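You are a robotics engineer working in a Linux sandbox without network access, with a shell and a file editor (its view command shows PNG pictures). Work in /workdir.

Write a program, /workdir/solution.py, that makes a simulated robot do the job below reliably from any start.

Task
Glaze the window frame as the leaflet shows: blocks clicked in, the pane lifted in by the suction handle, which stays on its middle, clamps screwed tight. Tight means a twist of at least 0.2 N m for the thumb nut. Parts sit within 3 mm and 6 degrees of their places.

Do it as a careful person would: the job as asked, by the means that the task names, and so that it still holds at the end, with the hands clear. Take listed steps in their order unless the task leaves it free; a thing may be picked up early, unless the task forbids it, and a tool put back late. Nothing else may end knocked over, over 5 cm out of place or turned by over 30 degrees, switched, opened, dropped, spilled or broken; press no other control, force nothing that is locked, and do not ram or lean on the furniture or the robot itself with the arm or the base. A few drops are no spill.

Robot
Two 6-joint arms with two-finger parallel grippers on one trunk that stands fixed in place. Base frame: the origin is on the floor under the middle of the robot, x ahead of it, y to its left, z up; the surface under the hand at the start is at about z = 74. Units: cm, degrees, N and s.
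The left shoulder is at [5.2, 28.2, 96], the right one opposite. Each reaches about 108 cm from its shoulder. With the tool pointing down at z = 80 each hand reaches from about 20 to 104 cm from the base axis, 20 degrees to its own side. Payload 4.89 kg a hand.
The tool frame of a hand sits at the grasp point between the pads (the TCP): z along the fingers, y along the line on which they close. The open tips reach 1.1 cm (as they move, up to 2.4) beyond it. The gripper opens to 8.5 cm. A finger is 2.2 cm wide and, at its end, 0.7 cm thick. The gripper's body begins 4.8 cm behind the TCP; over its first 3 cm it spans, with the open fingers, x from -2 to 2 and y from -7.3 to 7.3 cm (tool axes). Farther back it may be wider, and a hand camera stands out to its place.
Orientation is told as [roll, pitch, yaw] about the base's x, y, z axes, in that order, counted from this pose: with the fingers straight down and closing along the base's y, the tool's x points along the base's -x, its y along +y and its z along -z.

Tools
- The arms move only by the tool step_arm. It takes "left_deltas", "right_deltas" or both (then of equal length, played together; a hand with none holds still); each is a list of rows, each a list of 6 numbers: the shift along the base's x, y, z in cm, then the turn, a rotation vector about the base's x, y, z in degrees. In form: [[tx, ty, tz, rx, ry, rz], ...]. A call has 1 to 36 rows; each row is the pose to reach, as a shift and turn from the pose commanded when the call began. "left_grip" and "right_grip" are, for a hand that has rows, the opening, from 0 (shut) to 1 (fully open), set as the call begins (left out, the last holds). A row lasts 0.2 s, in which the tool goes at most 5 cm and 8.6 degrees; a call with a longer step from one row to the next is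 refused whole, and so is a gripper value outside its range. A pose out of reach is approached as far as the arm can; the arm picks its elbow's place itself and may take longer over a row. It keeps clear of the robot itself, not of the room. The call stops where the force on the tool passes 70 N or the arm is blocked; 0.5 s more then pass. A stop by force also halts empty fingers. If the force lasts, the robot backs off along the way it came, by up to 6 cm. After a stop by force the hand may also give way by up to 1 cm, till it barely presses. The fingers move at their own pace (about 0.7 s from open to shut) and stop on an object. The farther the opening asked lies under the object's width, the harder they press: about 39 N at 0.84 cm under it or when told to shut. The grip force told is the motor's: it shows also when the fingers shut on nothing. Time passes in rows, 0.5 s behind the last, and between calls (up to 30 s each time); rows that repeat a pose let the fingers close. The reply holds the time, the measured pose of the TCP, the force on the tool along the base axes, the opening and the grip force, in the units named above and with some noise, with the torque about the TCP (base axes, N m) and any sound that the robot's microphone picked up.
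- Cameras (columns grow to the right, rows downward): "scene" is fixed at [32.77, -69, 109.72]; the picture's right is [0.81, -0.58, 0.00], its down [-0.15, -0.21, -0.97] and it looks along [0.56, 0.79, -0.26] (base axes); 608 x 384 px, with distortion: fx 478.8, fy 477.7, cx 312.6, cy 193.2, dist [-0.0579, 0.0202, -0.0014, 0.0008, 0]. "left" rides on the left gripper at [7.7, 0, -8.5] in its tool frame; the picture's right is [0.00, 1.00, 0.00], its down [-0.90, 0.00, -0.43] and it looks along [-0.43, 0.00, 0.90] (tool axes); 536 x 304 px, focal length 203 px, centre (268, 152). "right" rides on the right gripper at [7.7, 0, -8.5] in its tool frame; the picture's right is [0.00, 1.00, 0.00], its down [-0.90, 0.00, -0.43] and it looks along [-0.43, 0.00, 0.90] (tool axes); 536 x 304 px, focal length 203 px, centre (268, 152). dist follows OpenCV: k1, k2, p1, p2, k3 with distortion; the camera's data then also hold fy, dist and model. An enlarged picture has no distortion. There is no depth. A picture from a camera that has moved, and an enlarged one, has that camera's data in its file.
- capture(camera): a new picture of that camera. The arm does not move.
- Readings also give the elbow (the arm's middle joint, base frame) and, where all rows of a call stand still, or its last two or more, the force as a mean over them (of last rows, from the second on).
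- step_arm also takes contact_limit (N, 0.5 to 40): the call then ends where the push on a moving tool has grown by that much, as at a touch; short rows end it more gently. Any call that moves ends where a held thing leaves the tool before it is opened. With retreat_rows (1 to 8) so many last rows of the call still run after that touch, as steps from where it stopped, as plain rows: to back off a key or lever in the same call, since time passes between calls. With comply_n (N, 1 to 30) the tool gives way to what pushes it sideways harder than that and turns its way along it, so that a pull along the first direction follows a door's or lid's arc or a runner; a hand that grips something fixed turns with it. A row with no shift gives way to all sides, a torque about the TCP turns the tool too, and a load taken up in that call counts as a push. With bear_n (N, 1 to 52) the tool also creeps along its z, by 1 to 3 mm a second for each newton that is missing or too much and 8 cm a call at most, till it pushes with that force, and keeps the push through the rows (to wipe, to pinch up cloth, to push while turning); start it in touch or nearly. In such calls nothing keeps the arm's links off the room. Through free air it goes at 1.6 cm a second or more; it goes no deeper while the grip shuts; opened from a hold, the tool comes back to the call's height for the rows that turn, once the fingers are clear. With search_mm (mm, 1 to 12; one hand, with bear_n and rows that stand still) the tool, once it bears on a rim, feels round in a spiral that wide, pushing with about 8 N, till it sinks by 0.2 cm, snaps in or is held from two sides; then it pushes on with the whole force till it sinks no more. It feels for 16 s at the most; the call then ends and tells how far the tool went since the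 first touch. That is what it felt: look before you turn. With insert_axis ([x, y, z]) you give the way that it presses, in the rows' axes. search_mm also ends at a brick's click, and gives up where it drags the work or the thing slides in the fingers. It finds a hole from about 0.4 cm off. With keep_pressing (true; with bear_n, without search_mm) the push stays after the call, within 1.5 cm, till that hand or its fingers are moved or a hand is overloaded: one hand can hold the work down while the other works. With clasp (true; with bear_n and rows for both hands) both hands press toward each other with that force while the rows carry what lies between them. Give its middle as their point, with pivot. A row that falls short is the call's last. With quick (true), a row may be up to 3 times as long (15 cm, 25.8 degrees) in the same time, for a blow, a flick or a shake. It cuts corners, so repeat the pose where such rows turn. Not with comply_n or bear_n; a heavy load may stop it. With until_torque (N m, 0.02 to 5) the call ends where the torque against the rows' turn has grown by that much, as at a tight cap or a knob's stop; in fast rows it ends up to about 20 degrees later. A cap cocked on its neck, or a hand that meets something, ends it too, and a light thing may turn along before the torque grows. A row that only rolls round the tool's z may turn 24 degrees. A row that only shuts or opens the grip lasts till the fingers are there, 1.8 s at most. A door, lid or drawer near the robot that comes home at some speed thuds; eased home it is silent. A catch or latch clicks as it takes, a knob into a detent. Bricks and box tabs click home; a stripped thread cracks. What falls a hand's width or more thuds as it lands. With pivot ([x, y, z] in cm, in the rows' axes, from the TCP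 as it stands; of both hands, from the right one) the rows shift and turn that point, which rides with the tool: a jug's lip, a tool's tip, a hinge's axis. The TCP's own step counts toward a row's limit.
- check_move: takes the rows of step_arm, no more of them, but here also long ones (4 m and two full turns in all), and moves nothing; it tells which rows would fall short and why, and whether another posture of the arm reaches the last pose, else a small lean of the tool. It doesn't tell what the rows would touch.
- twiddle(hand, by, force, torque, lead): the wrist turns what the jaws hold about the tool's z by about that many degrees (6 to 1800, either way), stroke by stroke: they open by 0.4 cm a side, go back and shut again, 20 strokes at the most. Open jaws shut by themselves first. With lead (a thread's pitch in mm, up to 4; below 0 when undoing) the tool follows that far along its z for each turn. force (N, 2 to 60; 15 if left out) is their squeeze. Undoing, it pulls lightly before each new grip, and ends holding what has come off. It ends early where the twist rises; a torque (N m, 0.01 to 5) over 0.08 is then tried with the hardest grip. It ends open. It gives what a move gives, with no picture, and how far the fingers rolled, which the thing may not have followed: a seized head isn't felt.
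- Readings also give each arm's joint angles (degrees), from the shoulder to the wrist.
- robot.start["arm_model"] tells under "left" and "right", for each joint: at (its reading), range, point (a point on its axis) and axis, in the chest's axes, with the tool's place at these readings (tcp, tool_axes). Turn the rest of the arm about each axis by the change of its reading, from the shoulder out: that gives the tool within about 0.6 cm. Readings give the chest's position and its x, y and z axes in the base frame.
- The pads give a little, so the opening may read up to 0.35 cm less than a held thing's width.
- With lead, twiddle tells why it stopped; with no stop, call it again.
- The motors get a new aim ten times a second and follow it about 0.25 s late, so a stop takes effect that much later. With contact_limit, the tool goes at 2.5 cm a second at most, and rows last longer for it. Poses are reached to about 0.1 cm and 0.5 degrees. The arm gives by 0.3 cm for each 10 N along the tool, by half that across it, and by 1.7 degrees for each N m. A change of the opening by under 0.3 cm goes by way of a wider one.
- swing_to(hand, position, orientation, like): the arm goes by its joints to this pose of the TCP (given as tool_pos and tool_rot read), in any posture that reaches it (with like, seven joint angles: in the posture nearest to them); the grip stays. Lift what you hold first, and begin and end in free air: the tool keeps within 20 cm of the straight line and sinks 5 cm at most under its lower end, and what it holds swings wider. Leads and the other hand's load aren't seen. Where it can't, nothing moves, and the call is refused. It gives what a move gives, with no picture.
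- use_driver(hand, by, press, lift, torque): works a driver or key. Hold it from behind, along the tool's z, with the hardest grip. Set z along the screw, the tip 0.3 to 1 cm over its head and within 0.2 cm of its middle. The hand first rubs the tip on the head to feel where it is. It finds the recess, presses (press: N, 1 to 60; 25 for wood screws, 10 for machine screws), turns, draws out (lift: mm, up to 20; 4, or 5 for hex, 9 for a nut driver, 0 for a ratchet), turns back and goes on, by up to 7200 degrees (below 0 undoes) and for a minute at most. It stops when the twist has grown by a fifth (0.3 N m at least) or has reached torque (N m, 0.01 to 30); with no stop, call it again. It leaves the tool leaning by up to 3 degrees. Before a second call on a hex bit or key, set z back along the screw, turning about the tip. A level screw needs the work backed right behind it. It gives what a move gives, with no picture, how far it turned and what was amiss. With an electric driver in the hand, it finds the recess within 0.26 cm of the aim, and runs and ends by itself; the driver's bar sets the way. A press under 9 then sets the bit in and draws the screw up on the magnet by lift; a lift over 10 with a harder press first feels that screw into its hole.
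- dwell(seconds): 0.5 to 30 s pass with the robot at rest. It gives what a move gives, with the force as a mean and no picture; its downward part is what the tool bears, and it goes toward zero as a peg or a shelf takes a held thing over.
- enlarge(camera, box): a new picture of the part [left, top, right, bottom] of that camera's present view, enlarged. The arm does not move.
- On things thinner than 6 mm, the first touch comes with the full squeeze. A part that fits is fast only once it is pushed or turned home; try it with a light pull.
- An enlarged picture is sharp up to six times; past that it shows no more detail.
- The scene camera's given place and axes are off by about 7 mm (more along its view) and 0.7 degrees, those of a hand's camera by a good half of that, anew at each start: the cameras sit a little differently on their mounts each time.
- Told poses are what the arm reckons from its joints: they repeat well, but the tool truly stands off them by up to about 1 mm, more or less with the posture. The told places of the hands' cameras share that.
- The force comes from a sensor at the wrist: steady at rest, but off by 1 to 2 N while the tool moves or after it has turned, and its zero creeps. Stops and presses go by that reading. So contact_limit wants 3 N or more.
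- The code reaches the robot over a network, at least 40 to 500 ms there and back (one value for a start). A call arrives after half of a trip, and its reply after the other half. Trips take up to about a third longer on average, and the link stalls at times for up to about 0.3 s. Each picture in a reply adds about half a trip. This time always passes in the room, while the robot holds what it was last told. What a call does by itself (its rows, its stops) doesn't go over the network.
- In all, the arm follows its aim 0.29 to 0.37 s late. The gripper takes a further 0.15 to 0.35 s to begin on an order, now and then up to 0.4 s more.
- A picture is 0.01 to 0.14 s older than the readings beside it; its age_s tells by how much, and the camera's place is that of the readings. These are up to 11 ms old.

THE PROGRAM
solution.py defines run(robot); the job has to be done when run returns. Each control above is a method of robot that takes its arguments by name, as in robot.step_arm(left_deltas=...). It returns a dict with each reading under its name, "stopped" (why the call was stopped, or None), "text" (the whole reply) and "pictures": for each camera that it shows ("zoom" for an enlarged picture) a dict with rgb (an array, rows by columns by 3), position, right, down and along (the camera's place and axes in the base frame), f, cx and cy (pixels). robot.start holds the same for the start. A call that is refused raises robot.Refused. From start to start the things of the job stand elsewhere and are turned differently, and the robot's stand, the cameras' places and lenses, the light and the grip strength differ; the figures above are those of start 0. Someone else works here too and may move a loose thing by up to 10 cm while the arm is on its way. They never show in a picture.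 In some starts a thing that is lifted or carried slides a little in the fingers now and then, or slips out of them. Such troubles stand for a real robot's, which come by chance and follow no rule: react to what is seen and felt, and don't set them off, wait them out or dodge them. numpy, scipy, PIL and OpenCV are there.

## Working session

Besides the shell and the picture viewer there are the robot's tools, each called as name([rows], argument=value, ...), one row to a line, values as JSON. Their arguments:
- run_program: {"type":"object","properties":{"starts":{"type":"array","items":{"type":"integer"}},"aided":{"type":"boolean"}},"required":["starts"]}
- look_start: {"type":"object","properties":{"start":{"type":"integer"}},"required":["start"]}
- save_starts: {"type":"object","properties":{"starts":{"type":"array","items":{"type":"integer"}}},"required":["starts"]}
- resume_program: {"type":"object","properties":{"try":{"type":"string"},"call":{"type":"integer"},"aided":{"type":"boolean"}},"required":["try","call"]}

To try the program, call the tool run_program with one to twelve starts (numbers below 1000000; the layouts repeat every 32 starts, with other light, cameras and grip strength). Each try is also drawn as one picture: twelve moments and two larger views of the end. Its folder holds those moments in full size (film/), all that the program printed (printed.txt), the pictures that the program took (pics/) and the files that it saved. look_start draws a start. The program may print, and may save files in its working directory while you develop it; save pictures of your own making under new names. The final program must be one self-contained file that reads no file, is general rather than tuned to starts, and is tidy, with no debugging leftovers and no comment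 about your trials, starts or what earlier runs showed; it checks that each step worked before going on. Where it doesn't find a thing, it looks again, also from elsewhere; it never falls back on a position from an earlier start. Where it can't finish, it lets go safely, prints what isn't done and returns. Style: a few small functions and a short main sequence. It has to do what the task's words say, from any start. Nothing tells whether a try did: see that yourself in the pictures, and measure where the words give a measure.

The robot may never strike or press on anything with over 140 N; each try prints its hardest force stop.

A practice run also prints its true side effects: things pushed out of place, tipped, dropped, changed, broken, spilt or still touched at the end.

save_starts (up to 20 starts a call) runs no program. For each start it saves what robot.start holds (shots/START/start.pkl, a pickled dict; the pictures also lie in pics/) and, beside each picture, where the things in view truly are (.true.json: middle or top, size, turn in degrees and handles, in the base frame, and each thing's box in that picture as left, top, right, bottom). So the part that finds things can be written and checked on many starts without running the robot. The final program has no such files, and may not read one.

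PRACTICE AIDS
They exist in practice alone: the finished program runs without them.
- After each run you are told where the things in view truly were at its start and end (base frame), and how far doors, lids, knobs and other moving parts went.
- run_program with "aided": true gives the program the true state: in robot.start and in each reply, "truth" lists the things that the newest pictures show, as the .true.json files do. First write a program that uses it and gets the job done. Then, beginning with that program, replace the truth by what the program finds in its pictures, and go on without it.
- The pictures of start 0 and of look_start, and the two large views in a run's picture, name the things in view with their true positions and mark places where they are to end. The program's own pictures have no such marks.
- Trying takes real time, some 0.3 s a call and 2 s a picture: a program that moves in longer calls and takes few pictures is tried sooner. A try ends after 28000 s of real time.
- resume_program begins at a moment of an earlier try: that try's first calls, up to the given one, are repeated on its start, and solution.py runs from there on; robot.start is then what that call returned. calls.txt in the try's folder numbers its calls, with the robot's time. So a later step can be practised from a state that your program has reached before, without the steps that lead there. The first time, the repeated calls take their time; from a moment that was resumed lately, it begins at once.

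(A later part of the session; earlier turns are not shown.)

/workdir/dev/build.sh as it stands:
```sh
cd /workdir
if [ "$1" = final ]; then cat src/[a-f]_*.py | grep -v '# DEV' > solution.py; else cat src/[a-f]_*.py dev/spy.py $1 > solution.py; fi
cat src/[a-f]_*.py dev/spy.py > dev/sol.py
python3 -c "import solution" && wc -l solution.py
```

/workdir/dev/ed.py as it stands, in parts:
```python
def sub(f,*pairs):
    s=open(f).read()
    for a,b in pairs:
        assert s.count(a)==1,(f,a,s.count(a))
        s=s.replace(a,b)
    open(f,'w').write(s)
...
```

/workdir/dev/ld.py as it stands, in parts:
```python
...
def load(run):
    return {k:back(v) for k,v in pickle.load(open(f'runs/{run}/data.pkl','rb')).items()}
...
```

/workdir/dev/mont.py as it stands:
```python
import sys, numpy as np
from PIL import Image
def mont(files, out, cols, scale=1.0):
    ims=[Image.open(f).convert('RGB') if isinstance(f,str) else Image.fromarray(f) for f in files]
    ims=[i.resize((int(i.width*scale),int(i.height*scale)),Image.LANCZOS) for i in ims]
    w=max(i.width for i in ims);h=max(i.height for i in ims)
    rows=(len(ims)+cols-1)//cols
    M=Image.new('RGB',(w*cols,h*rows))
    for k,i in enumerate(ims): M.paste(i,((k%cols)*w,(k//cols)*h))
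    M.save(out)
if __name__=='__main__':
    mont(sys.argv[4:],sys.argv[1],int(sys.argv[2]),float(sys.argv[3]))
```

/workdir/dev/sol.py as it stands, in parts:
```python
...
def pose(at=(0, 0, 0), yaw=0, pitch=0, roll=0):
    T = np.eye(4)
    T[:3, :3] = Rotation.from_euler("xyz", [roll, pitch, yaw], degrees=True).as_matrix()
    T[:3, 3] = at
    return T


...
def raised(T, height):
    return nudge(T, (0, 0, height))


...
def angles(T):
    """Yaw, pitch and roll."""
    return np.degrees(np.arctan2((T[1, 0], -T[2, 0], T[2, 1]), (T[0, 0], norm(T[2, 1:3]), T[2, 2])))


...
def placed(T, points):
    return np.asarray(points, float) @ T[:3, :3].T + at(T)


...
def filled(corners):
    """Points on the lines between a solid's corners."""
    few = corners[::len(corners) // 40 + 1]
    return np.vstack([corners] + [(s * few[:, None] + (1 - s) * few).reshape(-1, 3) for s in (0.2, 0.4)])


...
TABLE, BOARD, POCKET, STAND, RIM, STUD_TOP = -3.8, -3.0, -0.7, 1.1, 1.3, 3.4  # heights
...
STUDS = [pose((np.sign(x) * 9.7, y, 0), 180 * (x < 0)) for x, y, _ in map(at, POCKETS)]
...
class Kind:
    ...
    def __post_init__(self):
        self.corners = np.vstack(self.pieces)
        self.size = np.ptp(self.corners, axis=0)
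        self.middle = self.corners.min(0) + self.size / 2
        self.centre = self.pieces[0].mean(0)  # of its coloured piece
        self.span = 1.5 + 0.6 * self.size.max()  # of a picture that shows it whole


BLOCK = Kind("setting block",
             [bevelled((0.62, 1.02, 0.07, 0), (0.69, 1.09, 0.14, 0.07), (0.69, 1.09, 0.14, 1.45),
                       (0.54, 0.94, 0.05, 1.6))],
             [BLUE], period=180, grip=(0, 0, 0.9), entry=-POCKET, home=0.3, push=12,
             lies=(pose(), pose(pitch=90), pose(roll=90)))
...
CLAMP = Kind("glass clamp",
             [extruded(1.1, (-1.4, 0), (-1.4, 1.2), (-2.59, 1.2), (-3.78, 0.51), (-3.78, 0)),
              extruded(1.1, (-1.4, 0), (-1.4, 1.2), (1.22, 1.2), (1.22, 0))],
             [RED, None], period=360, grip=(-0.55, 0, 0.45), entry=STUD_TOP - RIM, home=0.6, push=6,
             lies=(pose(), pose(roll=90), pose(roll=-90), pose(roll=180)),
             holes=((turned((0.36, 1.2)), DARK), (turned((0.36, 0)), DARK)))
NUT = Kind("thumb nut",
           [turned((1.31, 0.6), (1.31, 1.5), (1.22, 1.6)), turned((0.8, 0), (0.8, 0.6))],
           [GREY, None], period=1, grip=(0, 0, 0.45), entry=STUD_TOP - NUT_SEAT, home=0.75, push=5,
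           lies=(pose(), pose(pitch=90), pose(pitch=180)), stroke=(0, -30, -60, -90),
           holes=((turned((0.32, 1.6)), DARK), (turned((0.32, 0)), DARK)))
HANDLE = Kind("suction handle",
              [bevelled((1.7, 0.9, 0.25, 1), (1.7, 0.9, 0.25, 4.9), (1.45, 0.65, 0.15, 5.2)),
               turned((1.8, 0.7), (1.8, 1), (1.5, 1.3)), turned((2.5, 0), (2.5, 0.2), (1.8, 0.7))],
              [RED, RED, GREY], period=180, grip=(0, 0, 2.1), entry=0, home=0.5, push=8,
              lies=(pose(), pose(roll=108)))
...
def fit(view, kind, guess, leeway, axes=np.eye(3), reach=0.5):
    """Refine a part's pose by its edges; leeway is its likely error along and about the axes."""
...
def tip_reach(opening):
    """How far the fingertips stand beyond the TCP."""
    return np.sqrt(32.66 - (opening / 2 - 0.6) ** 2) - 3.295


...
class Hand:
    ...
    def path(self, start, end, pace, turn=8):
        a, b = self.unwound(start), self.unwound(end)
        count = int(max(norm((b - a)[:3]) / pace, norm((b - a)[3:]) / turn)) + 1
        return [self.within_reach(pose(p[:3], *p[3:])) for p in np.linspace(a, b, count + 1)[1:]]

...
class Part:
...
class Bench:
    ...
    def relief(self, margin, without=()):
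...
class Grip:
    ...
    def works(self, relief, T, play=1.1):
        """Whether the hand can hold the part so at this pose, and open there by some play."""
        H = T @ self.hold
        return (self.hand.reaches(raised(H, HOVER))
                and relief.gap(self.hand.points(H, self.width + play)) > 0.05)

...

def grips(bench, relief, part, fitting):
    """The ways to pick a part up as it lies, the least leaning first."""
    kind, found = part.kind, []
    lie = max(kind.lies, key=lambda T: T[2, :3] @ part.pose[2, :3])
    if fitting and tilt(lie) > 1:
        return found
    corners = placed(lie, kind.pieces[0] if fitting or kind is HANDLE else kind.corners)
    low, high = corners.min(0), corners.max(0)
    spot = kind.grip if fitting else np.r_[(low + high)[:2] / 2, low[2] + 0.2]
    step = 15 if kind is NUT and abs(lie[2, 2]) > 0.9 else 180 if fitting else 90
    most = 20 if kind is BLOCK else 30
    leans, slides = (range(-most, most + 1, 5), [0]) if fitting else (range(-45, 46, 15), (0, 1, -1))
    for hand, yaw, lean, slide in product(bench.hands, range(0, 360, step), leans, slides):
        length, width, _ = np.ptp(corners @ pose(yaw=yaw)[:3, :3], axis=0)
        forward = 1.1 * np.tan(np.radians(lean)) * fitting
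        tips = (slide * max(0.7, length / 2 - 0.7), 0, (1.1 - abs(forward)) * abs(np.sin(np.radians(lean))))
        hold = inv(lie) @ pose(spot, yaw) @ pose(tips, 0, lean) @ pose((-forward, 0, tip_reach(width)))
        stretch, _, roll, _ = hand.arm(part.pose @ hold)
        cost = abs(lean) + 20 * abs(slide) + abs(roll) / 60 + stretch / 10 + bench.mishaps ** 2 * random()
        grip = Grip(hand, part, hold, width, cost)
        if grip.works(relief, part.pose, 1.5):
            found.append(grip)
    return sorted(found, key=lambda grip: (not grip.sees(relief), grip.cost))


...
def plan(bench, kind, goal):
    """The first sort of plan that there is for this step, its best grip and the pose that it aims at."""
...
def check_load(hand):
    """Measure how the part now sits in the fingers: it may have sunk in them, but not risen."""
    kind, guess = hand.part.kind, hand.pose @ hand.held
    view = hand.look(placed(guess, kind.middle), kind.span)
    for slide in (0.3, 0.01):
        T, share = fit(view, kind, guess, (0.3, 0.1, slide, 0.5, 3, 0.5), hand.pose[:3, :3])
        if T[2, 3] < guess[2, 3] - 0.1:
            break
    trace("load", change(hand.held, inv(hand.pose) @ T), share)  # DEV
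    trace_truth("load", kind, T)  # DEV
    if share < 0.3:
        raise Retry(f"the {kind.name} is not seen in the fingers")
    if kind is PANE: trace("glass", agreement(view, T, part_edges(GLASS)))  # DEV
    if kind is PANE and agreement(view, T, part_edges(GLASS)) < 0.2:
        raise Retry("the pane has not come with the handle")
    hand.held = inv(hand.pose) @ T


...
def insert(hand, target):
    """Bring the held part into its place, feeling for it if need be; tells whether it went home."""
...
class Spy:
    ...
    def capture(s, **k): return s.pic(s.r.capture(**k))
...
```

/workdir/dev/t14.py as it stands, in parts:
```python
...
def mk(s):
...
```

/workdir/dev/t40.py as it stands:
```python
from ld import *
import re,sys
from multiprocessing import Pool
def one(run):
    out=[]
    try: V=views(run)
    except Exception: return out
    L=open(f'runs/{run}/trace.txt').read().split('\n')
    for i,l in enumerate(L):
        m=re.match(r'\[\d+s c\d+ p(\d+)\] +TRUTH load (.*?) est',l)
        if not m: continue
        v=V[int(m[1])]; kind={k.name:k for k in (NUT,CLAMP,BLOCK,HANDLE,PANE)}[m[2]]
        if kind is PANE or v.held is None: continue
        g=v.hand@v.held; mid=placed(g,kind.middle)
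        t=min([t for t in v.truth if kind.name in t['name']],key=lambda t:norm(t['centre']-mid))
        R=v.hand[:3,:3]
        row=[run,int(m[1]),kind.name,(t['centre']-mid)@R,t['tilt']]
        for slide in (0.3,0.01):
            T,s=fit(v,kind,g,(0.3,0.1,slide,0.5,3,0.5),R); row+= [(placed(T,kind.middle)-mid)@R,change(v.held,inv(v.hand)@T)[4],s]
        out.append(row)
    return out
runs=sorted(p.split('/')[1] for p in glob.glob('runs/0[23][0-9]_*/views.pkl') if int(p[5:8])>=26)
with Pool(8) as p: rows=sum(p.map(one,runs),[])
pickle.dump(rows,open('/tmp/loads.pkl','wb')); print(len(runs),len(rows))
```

```bash
cd /workdir && nproc && time OMP_NUM_THREADS=1 python dev/t40.py && cat > dev/t41.py <<'E'
import pickle,numpy as np
np.set_printoptions(precision=2,suppress=True,linewidth=200,legacy='1.25')
R=pickle.load(open('/tmp/loads.pkl','rb'))
for name in ('thumb nut','glass clamp','setting block','suction handle'):
    S=[r for r in R if r[2]==name]; print(name,len(S),'true',np.median([r[3] for r in S],0),'free sd',np.percentile(np.abs([r[5] for r in S]),90,axis=0),'fixed',np.percentile(np.abs([r[8] for r in S]),90,axis=0))
    for r in S:
        if abs(r[3][2])>0.17 or abs(r[3][0])>0.27 or r[4]>2.5 or abs(r[8][0])>0.14 or abs(r[5][2])>0.17:
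            print('  ',r[0],r[1],'true',r[3],r[4],'| free',r[5],round(r[6],1),round(r[7],2),'| fixed',r[8],round(r[9],1),round(r[10],2))
E
python dev/t41.py
```

```text
2
48 514
thumb nut 153 true [-0.   -0.    0.01] free sd [0.12 0.05 0.1 ] fixed [0.14 0.05 0.  ]
   029_start160 79 true [0.21 0.04 0.1 ] 1 | free [ 0.23 -0.03 -0.01] -0.2 1.0 | fixed [ 0.23 -0.03 -0.  ] -0.1 1.0
   029_start161 61 true [0.04 0.   0.12] 0 | free [0.11 0.02 0.07] -0.3 1.0 | fixed [0.17 0.02 0.  ] -0.9 1.0
   029_start165 78 true [ 0.06  0.2  -0.06] 0 | free [0.19 0.04 0.01] -0.1 0.96 | fixed [0.19 0.04 0.  ] -0.2 0.96
   029_start167 66 true [-0.16  0.01  0.05] 0 | free [-0.16  0.02 -0.03] -1.1 0.97 | fixed [-0.18  0.02 -0.  ] -1.0 0.95
   029_start167 69 true [-0.1   0.01  0.25] 0 | free [-0.09 -0.02  0.28] -0.3 0.93 | fixed [ 0.14 -0.02  0.  ] -2.8 0.71
   030_start162 68 true [-0.03  0.1  -0.02] 1 | free [-0.04 -0.03 -0.12] 0.0 0.78 | fixed [-0.14 -0.03 -0.  ] 1.3 0.76
   030_start192 81 true [-0.13 -0.06 -0.05] 1 | free [-0.12 -0.04 -0.06] -0.9 0.86 | fixed [-0.17 -0.03 -0.  ] -0.5 0.89
   030_start195 71 true [ 0.11 -0.04  0.22] 1 | free [ 0.08 -0.06  0.23] -0.3 0.95 | fixed [ 0.26 -0.07  0.  ] -2.3 0.82
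   030_start206 81 true [-0.28 -0.02 -0.08] 0 | free [-0.06 -0.01 -0.04] -0.1 0.68 | fixed [-0.1 -0.  -0. ] 0.5 0.68
   032_start194 76 true [-0.18 -0.02  0.01] 0 | free [-0.12  0.01 -0.04] -0.7 0.88 | fixed [-0.16  0.01 -0.  ] -0.1 0.88
   032_start196 64 true [ 0.06 -0.09  0.11] 1 | free [0.17 0.05 0.03] -0.9 1.0 | fixed [0.18 0.05 0.  ] -1.1 1.0
   032_start196 70 true [0.02 0.02 0.07] 0 | free [ 0.18  0.   -0.01] -0.8 1.0 | fixed [0.17 0.   0.  ] -0.7 1.0
   032_start197 62 true [-0.05  0.02  0.04] 1 | free [-0.06 -0.1  -0.13] 0.0 1.0 | fixed [-0.16 -0.09 -0.01] 1.2 1.0
   032_start206 68 true [-0.28 -0.08  0.09] 1 | free [-0.06 -0.04  0.04] -0.7 0.75 | fixed [-0.04 -0.05  0.  ] -1.1 0.75
   032_start207 75 true [-0.09  0.   -0.  ] 0 | free [-0.16 -0.02  0.01] 1.5 0.89 | fixed [-0.15 -0.02 -0.  ] 1.4 0.89
   032_start226 73 true [ 0.23 -0.06 -0.13] 1 | free [ 0.13 -0.02  0.04] -0.2 0.67 | fixed [ 0.16 -0.02  0.  ] -0.4 0.69
   034_start26 68 true [0.07 0.14 0.36] 0 | free [ 0.16 -0.    0.24] -0.4 0.75 | fixed [ 0.36 -0.01  0.  ] -4.4 0.7
   034_start26 83 true [0.04 0.05 0.09] 0 | free [0.06 0.04 0.1 ] 0.1 0.71 | fixed [0.15 0.03 0.  ] -1.1 0.74
   034_start90 86 true [0.09 0.07 0.06] 1 | free [0.07 0.   0.09] 0.3 0.84 | fixed [ 0.14 -0.    0.  ] -0.9 0.86
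glass clamp 160 true [-0.   -0.02 -0.  ] free sd [0.16 0.06 0.18] fixed [0.12 0.06 0.05]
   029_start160 50 true [-0.13 -0.03  0.07] 0 | free [-0.18  0.05  0.03] -0.2 1.0 | fixed [-0.16  0.05  0.01] 0.2 1.0
   029_start160 53 true [-0.03 -0.05  0.14] 0 | free [ 0.15 -0.02 -0.17] -0.8 1.0 | fixed [ 0.03 -0.02 -0.01] 0.4 0.99
   029_start161 55 true [-0.06 -0.11  0.08] 0 | free [-0.07 -0.02  0.18] 0.8 0.97 | fixed [ 0.07 -0.01  0.  ] -0.0 0.97
   029_start163 79 true [-0.08 -0.07 -0.01] 0 | free [-0.21 -0.02  0.06] -0.1 0.98 | fixed [-0.19 -0.02  0.02] 0.6 0.98
   029_start167 48 true [-0.06 -0.02 -0.21] 5 | free [-0.03 -0.03 -0.24] -4.8 1.0 | fixed [-0.12 -0.03 -0.07] -3.6 1.0
   029_start167 54 true [-0.02 -0.01  0.02] 0 | free [-0.19 -0.07  0.19] 0.6 0.94 | fixed [-0.04 -0.07  0.01] -0.2 0.94
   029_start167 57 true [-0.17  0.   -0.01] 0 | free [-0.18  0.02  0.02] 0.4 0.93 | fixed [-0.18  0.01  0.01] 0.6 0.92
   029_start169 54 true [-0.05 -0.03  0.11] 0 | free [-0.14 -0.03  0.23] 0.2 0.91 | fixed [ 0.04 -0.03  0.02] -0.7 0.91
   029_start171 55 true [-0.01  0.11 -0.17] 0 | free [-0.1  -0.02  0.  ] 0.4 0.92 | fixed [-0.09 -0.02 -0.01] 0.4 0.92
   030_start162 49 true [-0.03 -0.09  0.09] 1 | free [ 0.16  0.01 -0.18] -0.8 1.0 | fixed [ 0.05 -0.01 -0.01] 0.3 0.99
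   030_start172 48 true [-0.08  0.03 -0.01] 0 | free [-0.28  0.09  0.26] 1.3 1.0 | fixed [-0.08  0.06  0.01] -0.5 1.0
   030_start172 58 true [-0.07  0.03 -0.08] 0 | free [-0.25 -0.04  0.08] 0.9 0.97 | fixed [-0.18 -0.04 -0.01] 0.5 0.97
   030_start192 66 true [ 0.02 -0.03 -0.01] 0 | free [-0.08 -0.05  0.17] 0.1 1.0 | fixed [ 0.04 -0.05  0.01] -0.4 1.0
   030_start194 58 true [ 0.02 -0.04 -0.27] 3 | free [-0.12 -0.02 -0.18] 3.1 0.92 | fixed [-0.21 -0.02 -0.07] 3.8 0.9
   030_start194 59 true [ 0.21 -0.04 -0.21] 5 | free [ 0.18  0.03 -0.22] 4.0 0.74 | fixed [ 0.08  0.03 -0.1 ] 4.8 0.74
   030_start194 78 true [-0.03  0.06 -0.17] 1 | free [ 0.05  0.07 -0.2 ] -0.9 1.0 | fixed [ 0.05  0.07 -0.1 ] -4.4 0.87
   030_start195 55 true [ 0.07 -0.08 -0.65] 8 | free [-0.1  -0.04 -0.55] -7.0 0.81 | fixed [-0.2  -0.03 -0.29] -12.3 0.81
   030_start198 48 true [ 0.   -0.06 -0.03] 0 | free [ 0.18 -0.01  0.02] -1.1 1.0 | fixed [ 0.2  -0.   -0.02] -1.3 1.0
   030_start198 55 true [ 0.03 -0.08 -0.04] 0 | free [-0.01 -0.04  0.19] 0.3 1.0 | fixed [ 0.14 -0.03  0.01] -0.4 1.0
   030_start200 51 true [-0.08  0.02 -0.3 ] 3 | free [ 0.04 -0.04 -0.28] -2.7 1.0 | fixed [ 0.02 -0.04 -0.15] -6.8 0.87
   030_start200 57 true [-0.15  0.05 -0.08] 3 | free [-0.05  0.02 -0.16] 2.4 1.0 | fixed [-0.12  0.02 -0.06] 2.6 1.0
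   030_start206 49 true [-0.05  0.08 -0.1 ] 3 | free [ 0.04 -0.05 -0.15] -3.9 1.0 | fixed [ 0.01 -0.05 -0.09] -4.0 1.0
   030_start206 66 true [ 0.05  0.02 -0.3 ] 3 | free [-0.06 -0.03 -0.19] -2.8 1.0 | fixed [-0.08 -0.03 -0.11] -4.7 1.0
   032_start196 55 true [ 0.29 -0.03  0.05] 0 | free [ 0.02 -0.04  0.15] 0.5 0.86 | fixed [ 0.13 -0.03  0.  ] -0.2 0.84
   032_start197 56 true [ 0.06  0.02 -0.26] 2 | free [-0.16 -0.01 -0.08] 2.4 1.0 | fixed [-0.18 -0.01 -0.06] 2.4 1.0
   032_start201 70 true [ 0.08 -0.1   0.09] 0 | free [-0.05 -0.04  0.19] 0.6 0.92 | fixed [ 0.1  -0.04  0.01] -0.3 0.92
   032_start203 51 true [ 0.2   0.14 -0.16] 3 | free [ 0.08  0.01 -0.15] 3.4 0.66 | fixed [-0.04  0.01 -0.06] 2.8 0.61
   032_start204 73 true [ 0.24 -0.04  0.13] 0 | free [ 0.12 -0.07  0.1 ] -0.6 0.55 | fixed [ 0.2  -0.06  0.02] -1.1 0.57
   032_start206 56 true [-0.42 -0.07  0.24] 3 | free [-0.32 -0.04  0.43] 3.2 0.99 | fixed [-0.29 -0.04  0.2 ] 8.9 0.8
   032_start207 52 true [-0.01  0.   -0.2 ] 1 | free [-0.05 -0.05 -0.17] -1.4 1.0 | fixed [-0.09 -0.05 -0.09] -3.5 1.0
   032_start226 54 true [ 0.32 -0.03 -0.03] 0 | free [-0.08 -0.04  0.26] 0.5 0.9 | fixed [ 0.11 -0.02  0.03] -1.3 0.9
   032_start226 61 true [ 0.04  0.01 -0.26] 1 | free [-0.01  0.02  0.06] 0.1 0.89 | fixed [0.04 0.01 0.  ] -0.1 0.91
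   034_start122 66 true [-0.    0.02  0.07] 0 | free [-0.11 -0.03  0.17] 0.8 1.0 | fixed [ 0.04 -0.02  0.01] -0.4 1.0
   034_start26 49 true [ 0.    0.1  -0.02] 0 | free [-0.2   0.05  0.21] 0.9 0.95 | fixed [-0.03  0.04  0.01] -0.5 0.95
   034_start58 51 true [ 0.   -0.04  0.06] 1 | free [-0.24 -0.05  0.18] 1.0 1.0 | fixed [-0.09 -0.05  0.  ] -0.2 1.0
   034_start58 99 true [-0.02  0.13  0.09] 0 | free [-0.05  0.02  0.17] 0.5 0.91 | fixed [0.08 0.02 0.01] -0.2 0.92
   034_start90 67 true [0.14 0.06 0.16] 0 | free [-0.03 -0.04  0.22] -0.3 0.9 | fixed [ 0.12 -0.02  0.03] -1.8 0.88
setting block 161 true [-0.02 -0.01 -0.01] free sd [0.1  0.07 0.11] fixed [0.13 0.07 0.  ]
   029_start165 30 true [-0.06 -0.12  0.07] 0 | free [0.04 0.02 0.13] 0.3 1.0 | fixed [0.14 0.03 0.  ] 3.2 1.0
   029_start167 28 true [-0.01 -0.02 -0.19] 0 | free [-0.05 -0.11 -0.14] 0.1 1.0 | fixed [-0.15 -0.11 -0.  ] -2.9 1.0
   029_start169 35 true [-0.04 -0.01  0.11] 0 | free [ 0.02 -0.01  0.17] 0.4 1.0 | fixed [ 0.15 -0.01  0.  ] 3.9 1.0
   029_start171 33 true [ 0.04  0.09 -0.03] 0 | free [0.08 0.01 0.1 ] 0.2 1.0 | fixed [0.15 0.02 0.  ] 2.3 1.0
   030_start175 29 true [-0.2   0.01 -0.02] 0 | free [-0.18  0.02  0.03] 0.3 1.0 | fixed [-0.16  0.01  0.  ] 1.0 1.0
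   030_start192 32 true [-0.02  0.04 -0.19] 1 | free [-0.05 -0.08 -0.13] -0.2 1.0 | fixed [-0.14 -0.08 -0.  ] -2.8 1.0
   030_start192 38 true [-0.14  0.03 -0.23] 0 | free [-0.14  0.02 -0.16] -0.5 1.0 | fixed [-0.25  0.02 -0.  ] -3.5 1.0
   030_start194 42 true [0.1  0.11 0.02] 1 | free [0.11 0.05 0.05] 0.1 1.0 | fixed [0.15 0.07 0.  ] 1.2 1.0
   030_start195 35 true [-0.15  0.1  -0.12] 0 | free [-0.14  0.13 -0.07] -0.1 0.95 | fixed [-0.19  0.13 -0.  ] -1.6 0.97
   030_start198 38 true [-0.12 -0.09 -0.17] 0 | free [-0.04 -0.04 -0.03] -0.1 1.0 | fixed [-0.07 -0.04 -0.  ] -0.8 1.0
   030_start200 32 true [-0.16  0.01 -0.11] 0 | free [-0.12 -0.02 -0.04] 0.1 1.0 | fixed [-0.15 -0.02 -0.  ] -0.8 1.0
   032_start226 32 true [-0.15 -0.01 -0.35] 0 | free [-0.05  0.02 -0.21] -0.6 1.0 | fixed [-0.21  0.03  0.  ] -6.9 1.0
   032_start226 41 true [-0.23  0.03 -0.19] 0 | free [-0.19  0.07  0.03] 0.4 1.0 | fixed [-0.17  0.07  0.  ] 1.0 1.0
   034_start122 31 true [ 0.02 -0.12 -0.06] 0 | free [-0.05 -0.07 -0.11] -0.5 1.0 | fixed [-0.14 -0.07  0.  ] -4.1 1.0
   034_start58 39 true [-0.18 -0.01 -0.32] 0 | free [-0.16 -0.05 -0.3 ] -1.4 1.0 | fixed [-0.36 -0.05 -0.01] -6.6 1.0
suction handle 40 true [-0.01 -0.   -0.  ] free sd [0.14 0.07 0.09] fixed [0.18 0.07 0.01]
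   029_start161 43 true [-0.03  0.01  0.08] 1 | free [0.12 0.02 0.07] 1.7 1.0 | fixed [0.18 0.02 0.01] 2.9 1.0
   029_start165 43 true [-0.    0.01 -0.06] 1 | free [ 0.24 -0.02  0.03] 1.8 0.99 | fixed [ 0.27 -0.01  0.  ] 2.3 0.99
   030_start168 44 true [ 0.06  0.03 -0.18] 1 | free [ 0.06 -0.03 -0.09] 0.2 1.0 | fixed [-0.   -0.03 -0.01] -0.9 1.0
   030_start174 58 true [-0.08  0.01 -0.04] 1 | free [-0.09 -0.05 -0.09] -0.2 1.0 | fixed [-0.17 -0.06 -0.01] -1.6 1.0
   030_start198 42 true [ 0.2  -0.06 -0.06] 0 | free [ 0.2  -0.08 -0.05] 0.2 0.99 | fixed [ 0.17 -0.09 -0.  ] -0.5 0.99
   032_start194 45 true [ 0.03 -0.01 -0.67] 0 | free [ 0.   -0.03 -0.65] 1.3 1.0 | fixed [-0.5  -0.02 -0.03] -7.6 0.72
   032_start196 43 true [ 0.13 -0.1   0.04] 0 | free [ 0.18 -0.01  0.03] 0.8 1.0 | fixed [ 0.21 -0.01  0.  ] 1.4 1.0
   032_start199 43 true [ 0.01  0.01 -0.37] 0 | free [-0.01 -0.01 -0.41] 0.9 0.99 | fixed [-0.33 -0.03 -0.02] -4.8 0.82
   032_start201 58 true [ 0.07 -0.05  0.03] 1 | free [ 0.18  0.01 -0.04] 0.5 0.99 | fixed [ 0.14  0.01 -0.  ] -0.2 0.99
   032_start226 45 true [-0.1  -0.03 -0.2 ] 0 | free [-0.01 -0.06 -0.02] 1.4 1.0 | fixed [-0.02 -0.05 -0.  ] 1.1 1.0
real	0m20.674s
user	0m33.791s
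sys	0m5.121s
```

```bash
cd /workdir && cat > solution.py <<'E'
def run(robot):
    s = robot.start
    print({k: s[k] for k in s if k.startswith("right_") and "joint" not in k}, s.get("stopped"))
    robot.capture(camera="right")
    r = robot.dwell(seconds=1)
    print(r["right_width"], r["right_finger_force"])
E
```

```text
(no output)
```

resume_program(try="033_start26", call=166)

```text
start 26: the program ran to its end; ended at 323 s after 2 calls; force stops 0; side effects: none; picture: runs/035_start26/film.png
truly, at the start (base frame, cm): black-edged pane middle [89.5, 21.3, 78.7], turned -90.0 degrees; suction handle middle [72.7, 10.1, 76.6], turned -154.0 degrees; glass clamp middle [88.2, -32.4, 74.6], turned -77.0 degrees; glass clamp middle [97.0, -38.5, 74.6], turned -101.0 degrees; glass clamp middle [108.0, -44.1, 74.6], turned 124.0 degrees; glass clamp middle [99.9, -48.1, 74.6], turned 122.0 degrees; setting block middle [83.0, -32.5, 74.8], turned -96.0 degrees; thumb nut middle [71.4, -48.5, 74.8], turned 40.0 degrees; setting block middle [67.5, -28.6, 74.8], turned 20.0 degrees; thumb nut middle [73.7, -39.9, 74.8], turned -26.0 degrees; setting block middle [76.2, -33.1, 74.8], turned -116.0 degrees; thumb nut middle [71.6, -33.0, 74.8], turned 75.0 degrees; setting block middle [84.2, -37.7, 74.8], turned -72.0 degrees; thumb nut middle [97.3, -30.7, 74.8], turned 137.0 degrees
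truly, at the end (base frame, cm): black-edged pane middle [85.6, -9.7, 78.9], turned -90.0 degrees; suction handle middle [85.6, -9.0, 81.7], turned 90.0 degrees; glass clamp middle [93.8, -4.4, 79.7], turned 91.0 degrees; glass clamp middle [77.2, -4.4, 79.7], turned -90.0 degrees; glass clamp middle [108.3, -43.9, 74.6], turned 123.0 degrees; glass clamp middle [93.9, -12.9, 79.7], turned 90.0 degrees; setting block middle [79.8, -4.4, 77.9], turned -89.0 degrees; thumb nut middle [71.4, -48.5, 74.8], turned 40.0 degrees; setting block middle [91.2, -13.0, 77.9], turned 90.0 degrees; thumb nut middle [73.7, -39.9, 74.8], turned -26.0 degrees; setting block middle [91.2, -4.4, 77.9], turned -90.0 degrees; thumb nut middle [71.6, -33.0, 74.8], turned 75.0 degrees; setting block middle [79.8, -15.0, 77.9], turned -90.0 degrees; thumb nut middle [97.3, -30.7, 74.8], turned 137.0 degrees; leaflet middle [113.8, -17.5, 87.3], turned -98.0 degrees
{'right_tool_pos': [105.63, -45.75, 76.95], 'right_tool_rot': [0.2, -30.1, 33.9], 'right_contact_force': [-0.2, -0.1, 0.2], 'right_mean force': [-0.14, 0.19, 0.08], 'right_ft_torque': [0.02, 0.0, 0.01], 'right_width': 0.0, 'right_finger_force': 21.4, 'right_elbow': [46.49, -52.29, 103.68]} None
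0.0 21.5
```

```bash
cd /workdir && cat dev/ed.py; grep -n -A6 "^def filled" src/*.py; grep -n "filled(" src/*.py; cat dev/t14.py
```

```text
def sub(f,*pairs):
    s=open(f).read()
    for a,b in pairs:
        assert s.count(a)==1,(f,a,s.count(a))
        s=s.replace(a,b)
    open(f,'w').write(s)
def between(f,a,b,new):
    s=open(f).read();i=s.index(a);j=s.index(b,i);open(f,'w').write(s[:i]+new+s[j:])
A,B,C,D,E,F=['/workdir/src/'+n+'.py' for n in('a_geometry','b_seeing','c_moving','d_bench','e_planning','f_handling')]
src/a_geometry.py:102:def filled(corners):
src/a_geometry.py-103-    """Points on the lines between a solid's corners."""
src/a_geometry.py-104-    few = corners[::len(corners) // 40 + 1]
src/a_geometry.py-105-    return np.vstack([corners] + [(s * few[:, None] + (1 - s) * few).reshape(-1, 3) for s in (0.2, 0.4)])
src/a_geometry.py-106-
src/a_geometry.py-107-
src/a_geometry.py-108-def outline(corners, radius, spots):
src/a_geometry.py:102:def filled(corners):
src/d_bench.py:74:        load = placed(hand.held, filled(hand.part.kind.corners)) if hand.part else np.zeros((1, 3))
# offline planner test on the true layouts
from ld import *
import types
KINDS={k.name:k for k in(BLOCK,CLAMP,NUT,HANDLE)}
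LEAF={0:(105.1,22.7,-8),1:(105,-6.5,15),2:(101,12,2.5),3:(105.5,3,11),5:(105.9,21,-5),6:(108,-17,-9)}
def mk(s):
    r=types.SimpleNamespace(start=pickle.load(open(f'shots/{s}/start.pkl','rb')))
    b=Bench(r);TR=truths(s)
    p=[t for t in TR if 'pane' in t['name']][0]['centre']
    b.frame=pose((p[0]-4,p[1]-31.3,77.8));b.stand=pose((p[0],p[1]-.3,78.9))
    x,y,a=LEAF.get(s,(b.frame[0,3]+22,b.frame[1,3]+5,0));b.leaflet=pose((x,y,74),a)
    b.parts=[Part(PANE,b.stand@PANE_MIDDLE)]
    for t in TR:
        k=KINDS.get(t['name'])
        if k: b.parts.append(Part(k,pose(t['centre'],t['yaw']-(0 if k is HANDLE else 90))@pose(-k.middle)))
    return b
steps = [(BLOCK, p) for p in POCKETS]+[(HANDLE, None), (PANE, raised(PANE_MIDDLE, RIM))]+[(CLAMP, raised(s, RIM)) for s in STUDS]+[(NUT, raised(s, NUT_SEAT)) for s in STUDS]
def sim(b):
    out=[];tm=0
    for k,site in steps:
        goal=b.loose(PANE)[0].pose if k is HANDLE else b.frame@site
        for i in range(4):
            t=time.time()
            try: pl,g,T=plan(b,k,goal);fin=pl is fitting_plan
            except Retry as e: out.append(f'FAIL({k.name} {[(at(p.pose).round(),angles(p.pose).round()) for p in b.loose(k)]})');break
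            tm=max(tm,time.time()-t)
            out.append(f"{k.name.split()[-1][0]}{g.hand.side[0].upper()}{angles(g.part.pose@g.hold)[1]:.0f}"+('' if fin else '>'))
            g.part.pose=T;g.part.fitted=fin
            if fin:break
    return ' '.join(out).replace('-0','0'),round(tm,1)
if __name__=='__main__':
    for s in range(16):
        b=mk(s);print(s,at(b.frame)[:2],*sim(b),flush=True)
```

```bash
cd /workdir && sh dev/build.sh >/dev/null && python dev/t14.py > /tmp/before.txt; cat > dev/t42.py <<'E'
from ld import *
for kind in (BLOCK,CLAMP,NUT,HANDLE):
  body=filled(kind.corners)
  for li,lie in enumerate(kind.lies):
    corners = placed(lie, kind.pieces[0] if kind is HANDLE else kind.corners)
    low, high = corners.min(0), corners.max(0)
    spot = np.r_[(low + high)[:2] / 2, low[2] + 0.2]
    for yaw in (0,90,180):
      length, width, _ = np.ptp(corners @ pose(yaw=yaw)[:3, :3], axis=0)
      out=[]
      for slide in (0,1,-1):
        row=[]
        for lean in (0,-15,-30,-45):
          tips = (slide * max(0.7, length / 2 - 0.7), 0, 1.1 * abs(np.sin(np.radians(lean))))
          hold = inv(lie) @ pose(spot, yaw) @ pose(tips, 0, lean) @ pose((0, 0, tip_reach(width)))
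          x,y,z=placed(inv(hold),body).T
          m=(abs(x)<1)&(abs(y)>width/2-0.15)
          row.append(f"{max(z[m],default=-9)+tip_reach(width):.2f}")
        out.append(' '.join(row))
      print(kind.name[-5:],li,yaw,round(width,1),' | '.join(out))
E
python dev/t42.py; cat /tmp/before.txt
```

```text
block 0 0 2.2 1.37 1.19 0.98 0.82 | 1.37 1.37 1.33 1.32 | 1.37 1.00 0.63 0.33
block 0 90 1.4 1.40 1.31 1.18 1.10 | 1.40 1.36 1.53 1.60 | 1.40 1.13 0.83 0.61
block 0 180 2.2 1.37 1.19 0.98 0.82 | 1.37 1.37 1.33 1.32 | 1.37 1.00 0.63 0.33
block 1 0 2.2 1.18 1.05 0.91 0.80 | 1.18 1.16 1.26 1.30 | 1.18 0.87 0.56 0.31
block 1 90 1.6 1.18 1.11 1.02 0.96 | 1.18 1.19 1.18 1.45 | 1.18 0.93 0.67 0.46
block 1 180 2.2 1.18 1.03 0.87 0.74 | 1.18 1.14 1.22 1.24 | 1.18 0.85 0.52 0.25
block 2 0 1.6 1.98 1.78 1.51 1.24 | 1.98 1.96 1.86 1.73 | 1.98 1.60 1.16 0.74
block 2 90 1.4 1.98 1.81 1.56 1.31 | 1.98 1.99 1.91 1.80 | 1.98 1.62 1.21 0.81
block 2 180 1.6 1.98 1.78 1.51 1.24 | 1.98 1.96 1.86 1.73 | 1.98 1.60 1.16 0.74
clamp 0 0 2.2 1.00 0.97 1.04 1.08 | 1.00 0.92 1.09 1.28 | 1.00 0.56 0.14 0.16
clamp 0 90 5.0 1.00 0.98 0.94 0.93 | 1.00 0.93 1.07 1.12 | 1.00 0.79 0.59 0.44
clamp 0 180 2.2 1.00 0.94 0.88 1.18 | 1.00 1.00 1.02 1.18 | 1.00 0.87 0.74 0.65
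clamp 1 0 1.2 2.00 2.00 2.03 2.63 | 2.00 2.02 2.22 2.73 | 2.00 1.84 1.61 1.36
clamp 1 90 5.0 2.00 1.81 1.56 1.29 | 2.00 1.99 1.91 1.78 | 2.00 1.63 1.21 0.79
clamp 1 180 1.2 2.00 2.03 2.24 2.63 | 2.00 2.03 2.10 2.49 | 2.00 1.84 1.61 1.36
clamp 2 0 1.2 2.00 2.00 2.03 2.63 | 2.00 2.02 2.22 2.73 | 2.00 1.84 1.61 1.36
clamp 2 90 5.0 2.00 1.81 1.56 1.29 | 2.00 1.99 1.91 1.78 | 2.00 1.63 1.21 0.79
clamp 2 180 1.2 2.00 2.03 2.24 2.63 | 2.00 2.03 2.10 2.49 | 2.00 1.84 1.61 1.36
clamp 3 0 2.2 1.00 0.97 0.93 1.25 | 1.00 0.92 1.09 1.14 | 1.00 0.87 0.74 0.65
clamp 3 90 5.0 1.00 0.98 0.94 0.93 | 1.00 0.93 1.07 1.12 | 1.00 0.79 0.59 0.44
clamp 3 180 2.2 1.00 0.93 0.85 1.22 | 1.00 1.00 1.04 1.08 | 1.00 0.87 0.74 0.65
b nut 0 0 2.6 1.40 1.17 0.92 0.71 | 1.40 1.36 1.27 1.21 | 1.40 0.99 0.57 0.22
b nut 0 90 2.6 1.40 1.15 0.92 0.75 | 1.40 1.33 1.27 1.24 | 1.40 0.97 0.57 0.25
b nut 0 180 2.6 1.40 1.17 0.92 0.73 | 1.40 1.36 1.27 1.22 | 1.40 0.99 0.57 0.23
b nut 1 0 2.6 1.66 1.33 0.97 0.69 | 1.66 1.52 1.32 1.18 | 1.66 1.10 0.62 0.19
b nut 1 90 1.6 2.42 2.11 1.79 1.54 | 2.42 2.29 2.14 2.04 | 2.42 1.92 1.44 1.05
b nut 1 180 2.6 1.66 1.46 1.24 1.07 | 1.66 1.65 1.59 1.57 | 1.66 1.28 0.89 0.58
b nut 2 0 2.6 0.92 0.69 0.47 0.32 | 0.92 0.87 0.82 0.81 | 0.92 0.51 0.12 -0.18
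b nut 2 90 2.6 0.92 0.66 0.48 0.39 | 0.92 0.84 0.83 0.89 | 0.92 0.48 0.13 -0.10
b nut 2 180 2.6 0.92 0.66 0.44 0.33 | 0.92 0.84 0.79 0.82 | 0.92 0.48 0.09 -0.17
andle 0 0 1.8 3.00 3.67 3.45 2.65 | 3.70 2.80 3.95 3.80 | 3.70 3.42 2.30 1.94
andle 0 90 3.4 3.70 3.47 2.45 2.03 | 3.70 3.65 3.40 2.54 | 3.70 3.29 1.94 1.04
andle 0 180 1.8 3.00 3.67 3.45 2.53 | 3.70 3.05 3.95 3.80 | 3.70 3.42 1.62 0.93
andle 1 0 4.5 4.53 4.21 3.81 3.40 | 4.53 4.46 4.31 4.12 | 4.53 3.87 3.12 2.58
andle 1 90 3.4 2.16 1.32 0.85 0.52 | 3.94 2.56 1.76 1.56 | 1.27 1.06 0.83 0.64
andle 1 180 4.5 4.53 4.21 3.81 3.40 | 4.53 4.46 4.31 4.12 | 4.53 3.87 3.12 2.58
0 [80.5 10. ] bL0 bL0 bR0 bR0 hL0 pL0 cR0> cL0 cR-20 cR-10 cR-25 nL0 nR-25 nR0 nR0 5.3
1 [80.5  0. ] bL0 bR0 bR0 bR0 hL0 pL0 cR-15 cR-5 cR0 cR0 nL-5 nR-10 nR0 nR0 5.3
2 [85.5  0. ] bL-5 bR-10 bR0 bR0 hL0 pL0 cR-30 cR15 cR0 cR-45> cL0 nL-20 nR-25 nR0 nR0 7.9
3 [85.5 -5. ] bR-15 bR-5 bR0 bR0 hL0 pL10 cR-20 cR-10 cR-15> cR0 cR30> cR0 nR-30 nR-20 nR0 nR0 6.2
4 [80.5  0. ] bL0 bR0 bR0 bR0 hL0 pL0 cR-15 cR-5 cR0 cR0 nL-5 nR-10 nR0 nR-10 2.1
5 [85.5 10. ] bL0 bL-5 bL-5 bR0 hL0 pL0 cR0> cL-5 cR-30 cR-5 cR-5 nL-10 nL-30 nR0 nR-30 5.7
6 [ 85.5 -10. ] bR-5 bR0 bR0 bR0 hL0 pL20 cR-15 cR-10 cR-5 cR-15> cR0 nR-25 nR-15 nR0 nR-15 5.4
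7 [80.5  5. ] bL0 bL0 bR0 bR0 hL0 pL0 cR-25 cR10 cR0 cR0 nL0 nR-15 nR0 nR0 4.8
8 [ 85.5 -10. ] bR-5 bR0 bR0 bR0 hL0 pL20 cR-15 cR-10 cR0 cR-25 nR-25 nR-15 nR0 nR0 8.4
9 [80.5  0. ] bL0 bR0 bR0 bR0 hL0 pL0 cR-15 cR-5 cR0 cR-15> cL0 nL-5 nR-10 nR0 nR-5 3.4
10 [80.5  0. ] bR-10 bR0 bR0 bR0 hL0 pL0 cR-15 cR5 cR0 cR-15> cL0 nL-5 nR-10 nR0 nR0 2.8
11 [80.5 -5. ] bR0 bR0 bR0 bR10 hL0 pL0 cR10 cR0 cR0 cR0> cR0 nL-10 nR-5 nR0 nR0 5.2
12 [80.5  0. ] bR-10 bR0 bR0 bR0 hL0 pL0 cR15 cR5 cR0 cR-15> cL0 nL-5 nR-10 nR0 nR0 4.2
13 [80.5 -5. ] bR0 bR0 bR0 bR0 hL0 pL0 cR-10 cR-5 cR-10 cR-30> cR0 nR-15 nR-5 nR0 nR0 3.5
14 [80.5  0. ] bL0 bR0 bR0 bR0 hL0 pL0 cR-15 cR5 cR0 cR-30 nL-5 nR-10 nR0 nR-10 3.8
15 [80.5 -5. ] bR0 bR0 bR0 bR0 hL0 pL0 cR10 cR0 cR0 cR0 nL-10 nR-5 nR0 nR0 3.0
```

```bash
cd /workdir && python - <<'E'
import sys; sys.path.insert(0,'dev')
from ed import *
sub(A,('''        self.corners = np.vstack(self.pieces)
''','''        self.corners = np.vstack(self.pieces)
        self.body = filled(self.corners)
'''))
sub(D,("placed(hand.held, filled(hand.part.kind.corners))","placed(hand.held, hand.part.kind.body)"))
sub(E,('''def grips(bench, relief, part, fitting):
    """The ways to pick a part up as it lies, the least leaning first."""
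''','''def bite(kind, hold, width):
    """How deep a part that is held so reaches in between the pads."""
    x, y, z = placed(inv(hold), kind.body).T
    return np.max(z[(abs(x) < 1) & (abs(y) > width / 2 - 0.15)] + tip_reach(width), initial=0)


def grips(bench, relief, part, fitting):
    """The ways to pick a part up as it lies, the firmest and least leaning first."""
'''),
('''        grip = Grip(hand, part, hold, width, cost)
        if grip.works(relief, part.pose, 1.5):
            found.append(grip)
''','''        grip = Grip(hand, part, hold, width, cost)
        if grip.works(relief, part.pose, 1.5):
            grip.cost += 200 * max(0.6 - bite(kind, hold, width), 0)
            found.append(grip)
'''))
sub(F,('''    """Measure how the part now sits in the fingers: it may have sunk in them, but not risen."""
''','''    """Measure how the part now sits in the fingers. A rise in them counts only if it fits clearly better."""
'''),
('''    for slide in (0.3, 0.01):
        T, share = fit(view, kind, guess, (0.3, 0.1, slide, 0.5, 3, 0.5), hand.pose[:3, :3])
        if T[2, 3] < guess[2, 3] - 0.1:
            break
''','''    free, level = (fit(view, kind, guess, (0.3, 0.1, z, 0.5, 3, 0.5), hand.pose[:3, :3]) for z in (0.3, 0.01))
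    doubtful = kind is CLAMP and free[0][2, 3] > guess[2, 3] - 0.1 and free[1] < level[1] + 0.05
    T, share = level if doubtful else free
'''))
sub(F,("A rise in them counts only if it fits clearly better.","A clamp's rise in them is hard to tell from a shift."))
E
sh dev/build.sh && python dev/t14.py > /tmp/after.txt; diff <(sed 's/ [0-9.]*$//' /tmp/before.txt) <(sed 's/ [0-9.]*$//' /tmp/after.txt); awk '{print $NF}' /tmp/after.txt | tr '\n' ' '; cat > dev/t43.py <<'E'
from t14 import *
b=mk(6); b.leaflet=pose((108,-17,74),-8)
for kind in (BLOCK,CLAMP,NUT,HANDLE):
    p=Part(kind,pose((70,-35,74),10)); b.parts=[p]
    print(kind.name, min(bite(kind,g.hold,g.width) for g in grips(b,b.relief(.2,[p]),p,True)))
for d in (0,1,2,3,4):
  for yaw in (34,124,214):
    p=Part(CLAMP,pose((108+d,-44.1,74.6),yaw)@pose(-CLAMP.middle)); b.parts=[p]
    try:
        pl,g,T=plan(b,CLAMP,b.frame@raised(STUDS[3],RIM)); print(d,yaw,pl.__name__,angles(p.pose@g.hold),round(bite(CLAMP,g.hold,g.width),2),round(g.width,1))
    except Retry as e: print(d,yaw,e)
E
python dev/t43.py
```

```text
1270 solution.py
5.7 4.6 7.6 6.4 2.8 5.0 4.9 7.5 7.5 3.8 4.4 4.0 4.7 3.7 3.4 4.8 setting block 0.5830304254365708
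glass clamp 0.5712050807568878
thumb nut 0.951947123684102
suction handle 1.6626529591968984
0 34 staging_plan [ 34. -45.   0.] 1.08 2.2
0 124 staging_plan [ 34. -45.   0.] 0.93 5.0
0 214 staging_plan [-146.   30.    0.] 0.74 2.2
1 34 staging_plan [ 34. -45.   0.] 1.08 2.2
1 124 staging_plan [ 34. -45.   0.] 0.93 5.0
1 214 staging_plan [-146.   30.    0.] 0.74 2.2
2 34 staging_plan [ 34. -45.   0.] 1.08 2.2
2 124 staging_plan [ 34. -45.   0.] 0.93 5.0
2 214 staging_plan [ 34. -45.   0.] 1.18 2.2
3 34 staging_plan [ 34. -45.   0.] 1.08 2.2
3 124 staging_plan [ 34. -45.   0.] 0.44 5.0
3 214 staging_plan [ 34. -45.   0.] 1.18 2.2
4 34 staging_plan [ 34. -45.   0.] 0.16 2.2
4 124 no glass clamp is within reach
4 214 staging_plan [ 34. -45.   0.] 0.65 2.2
```

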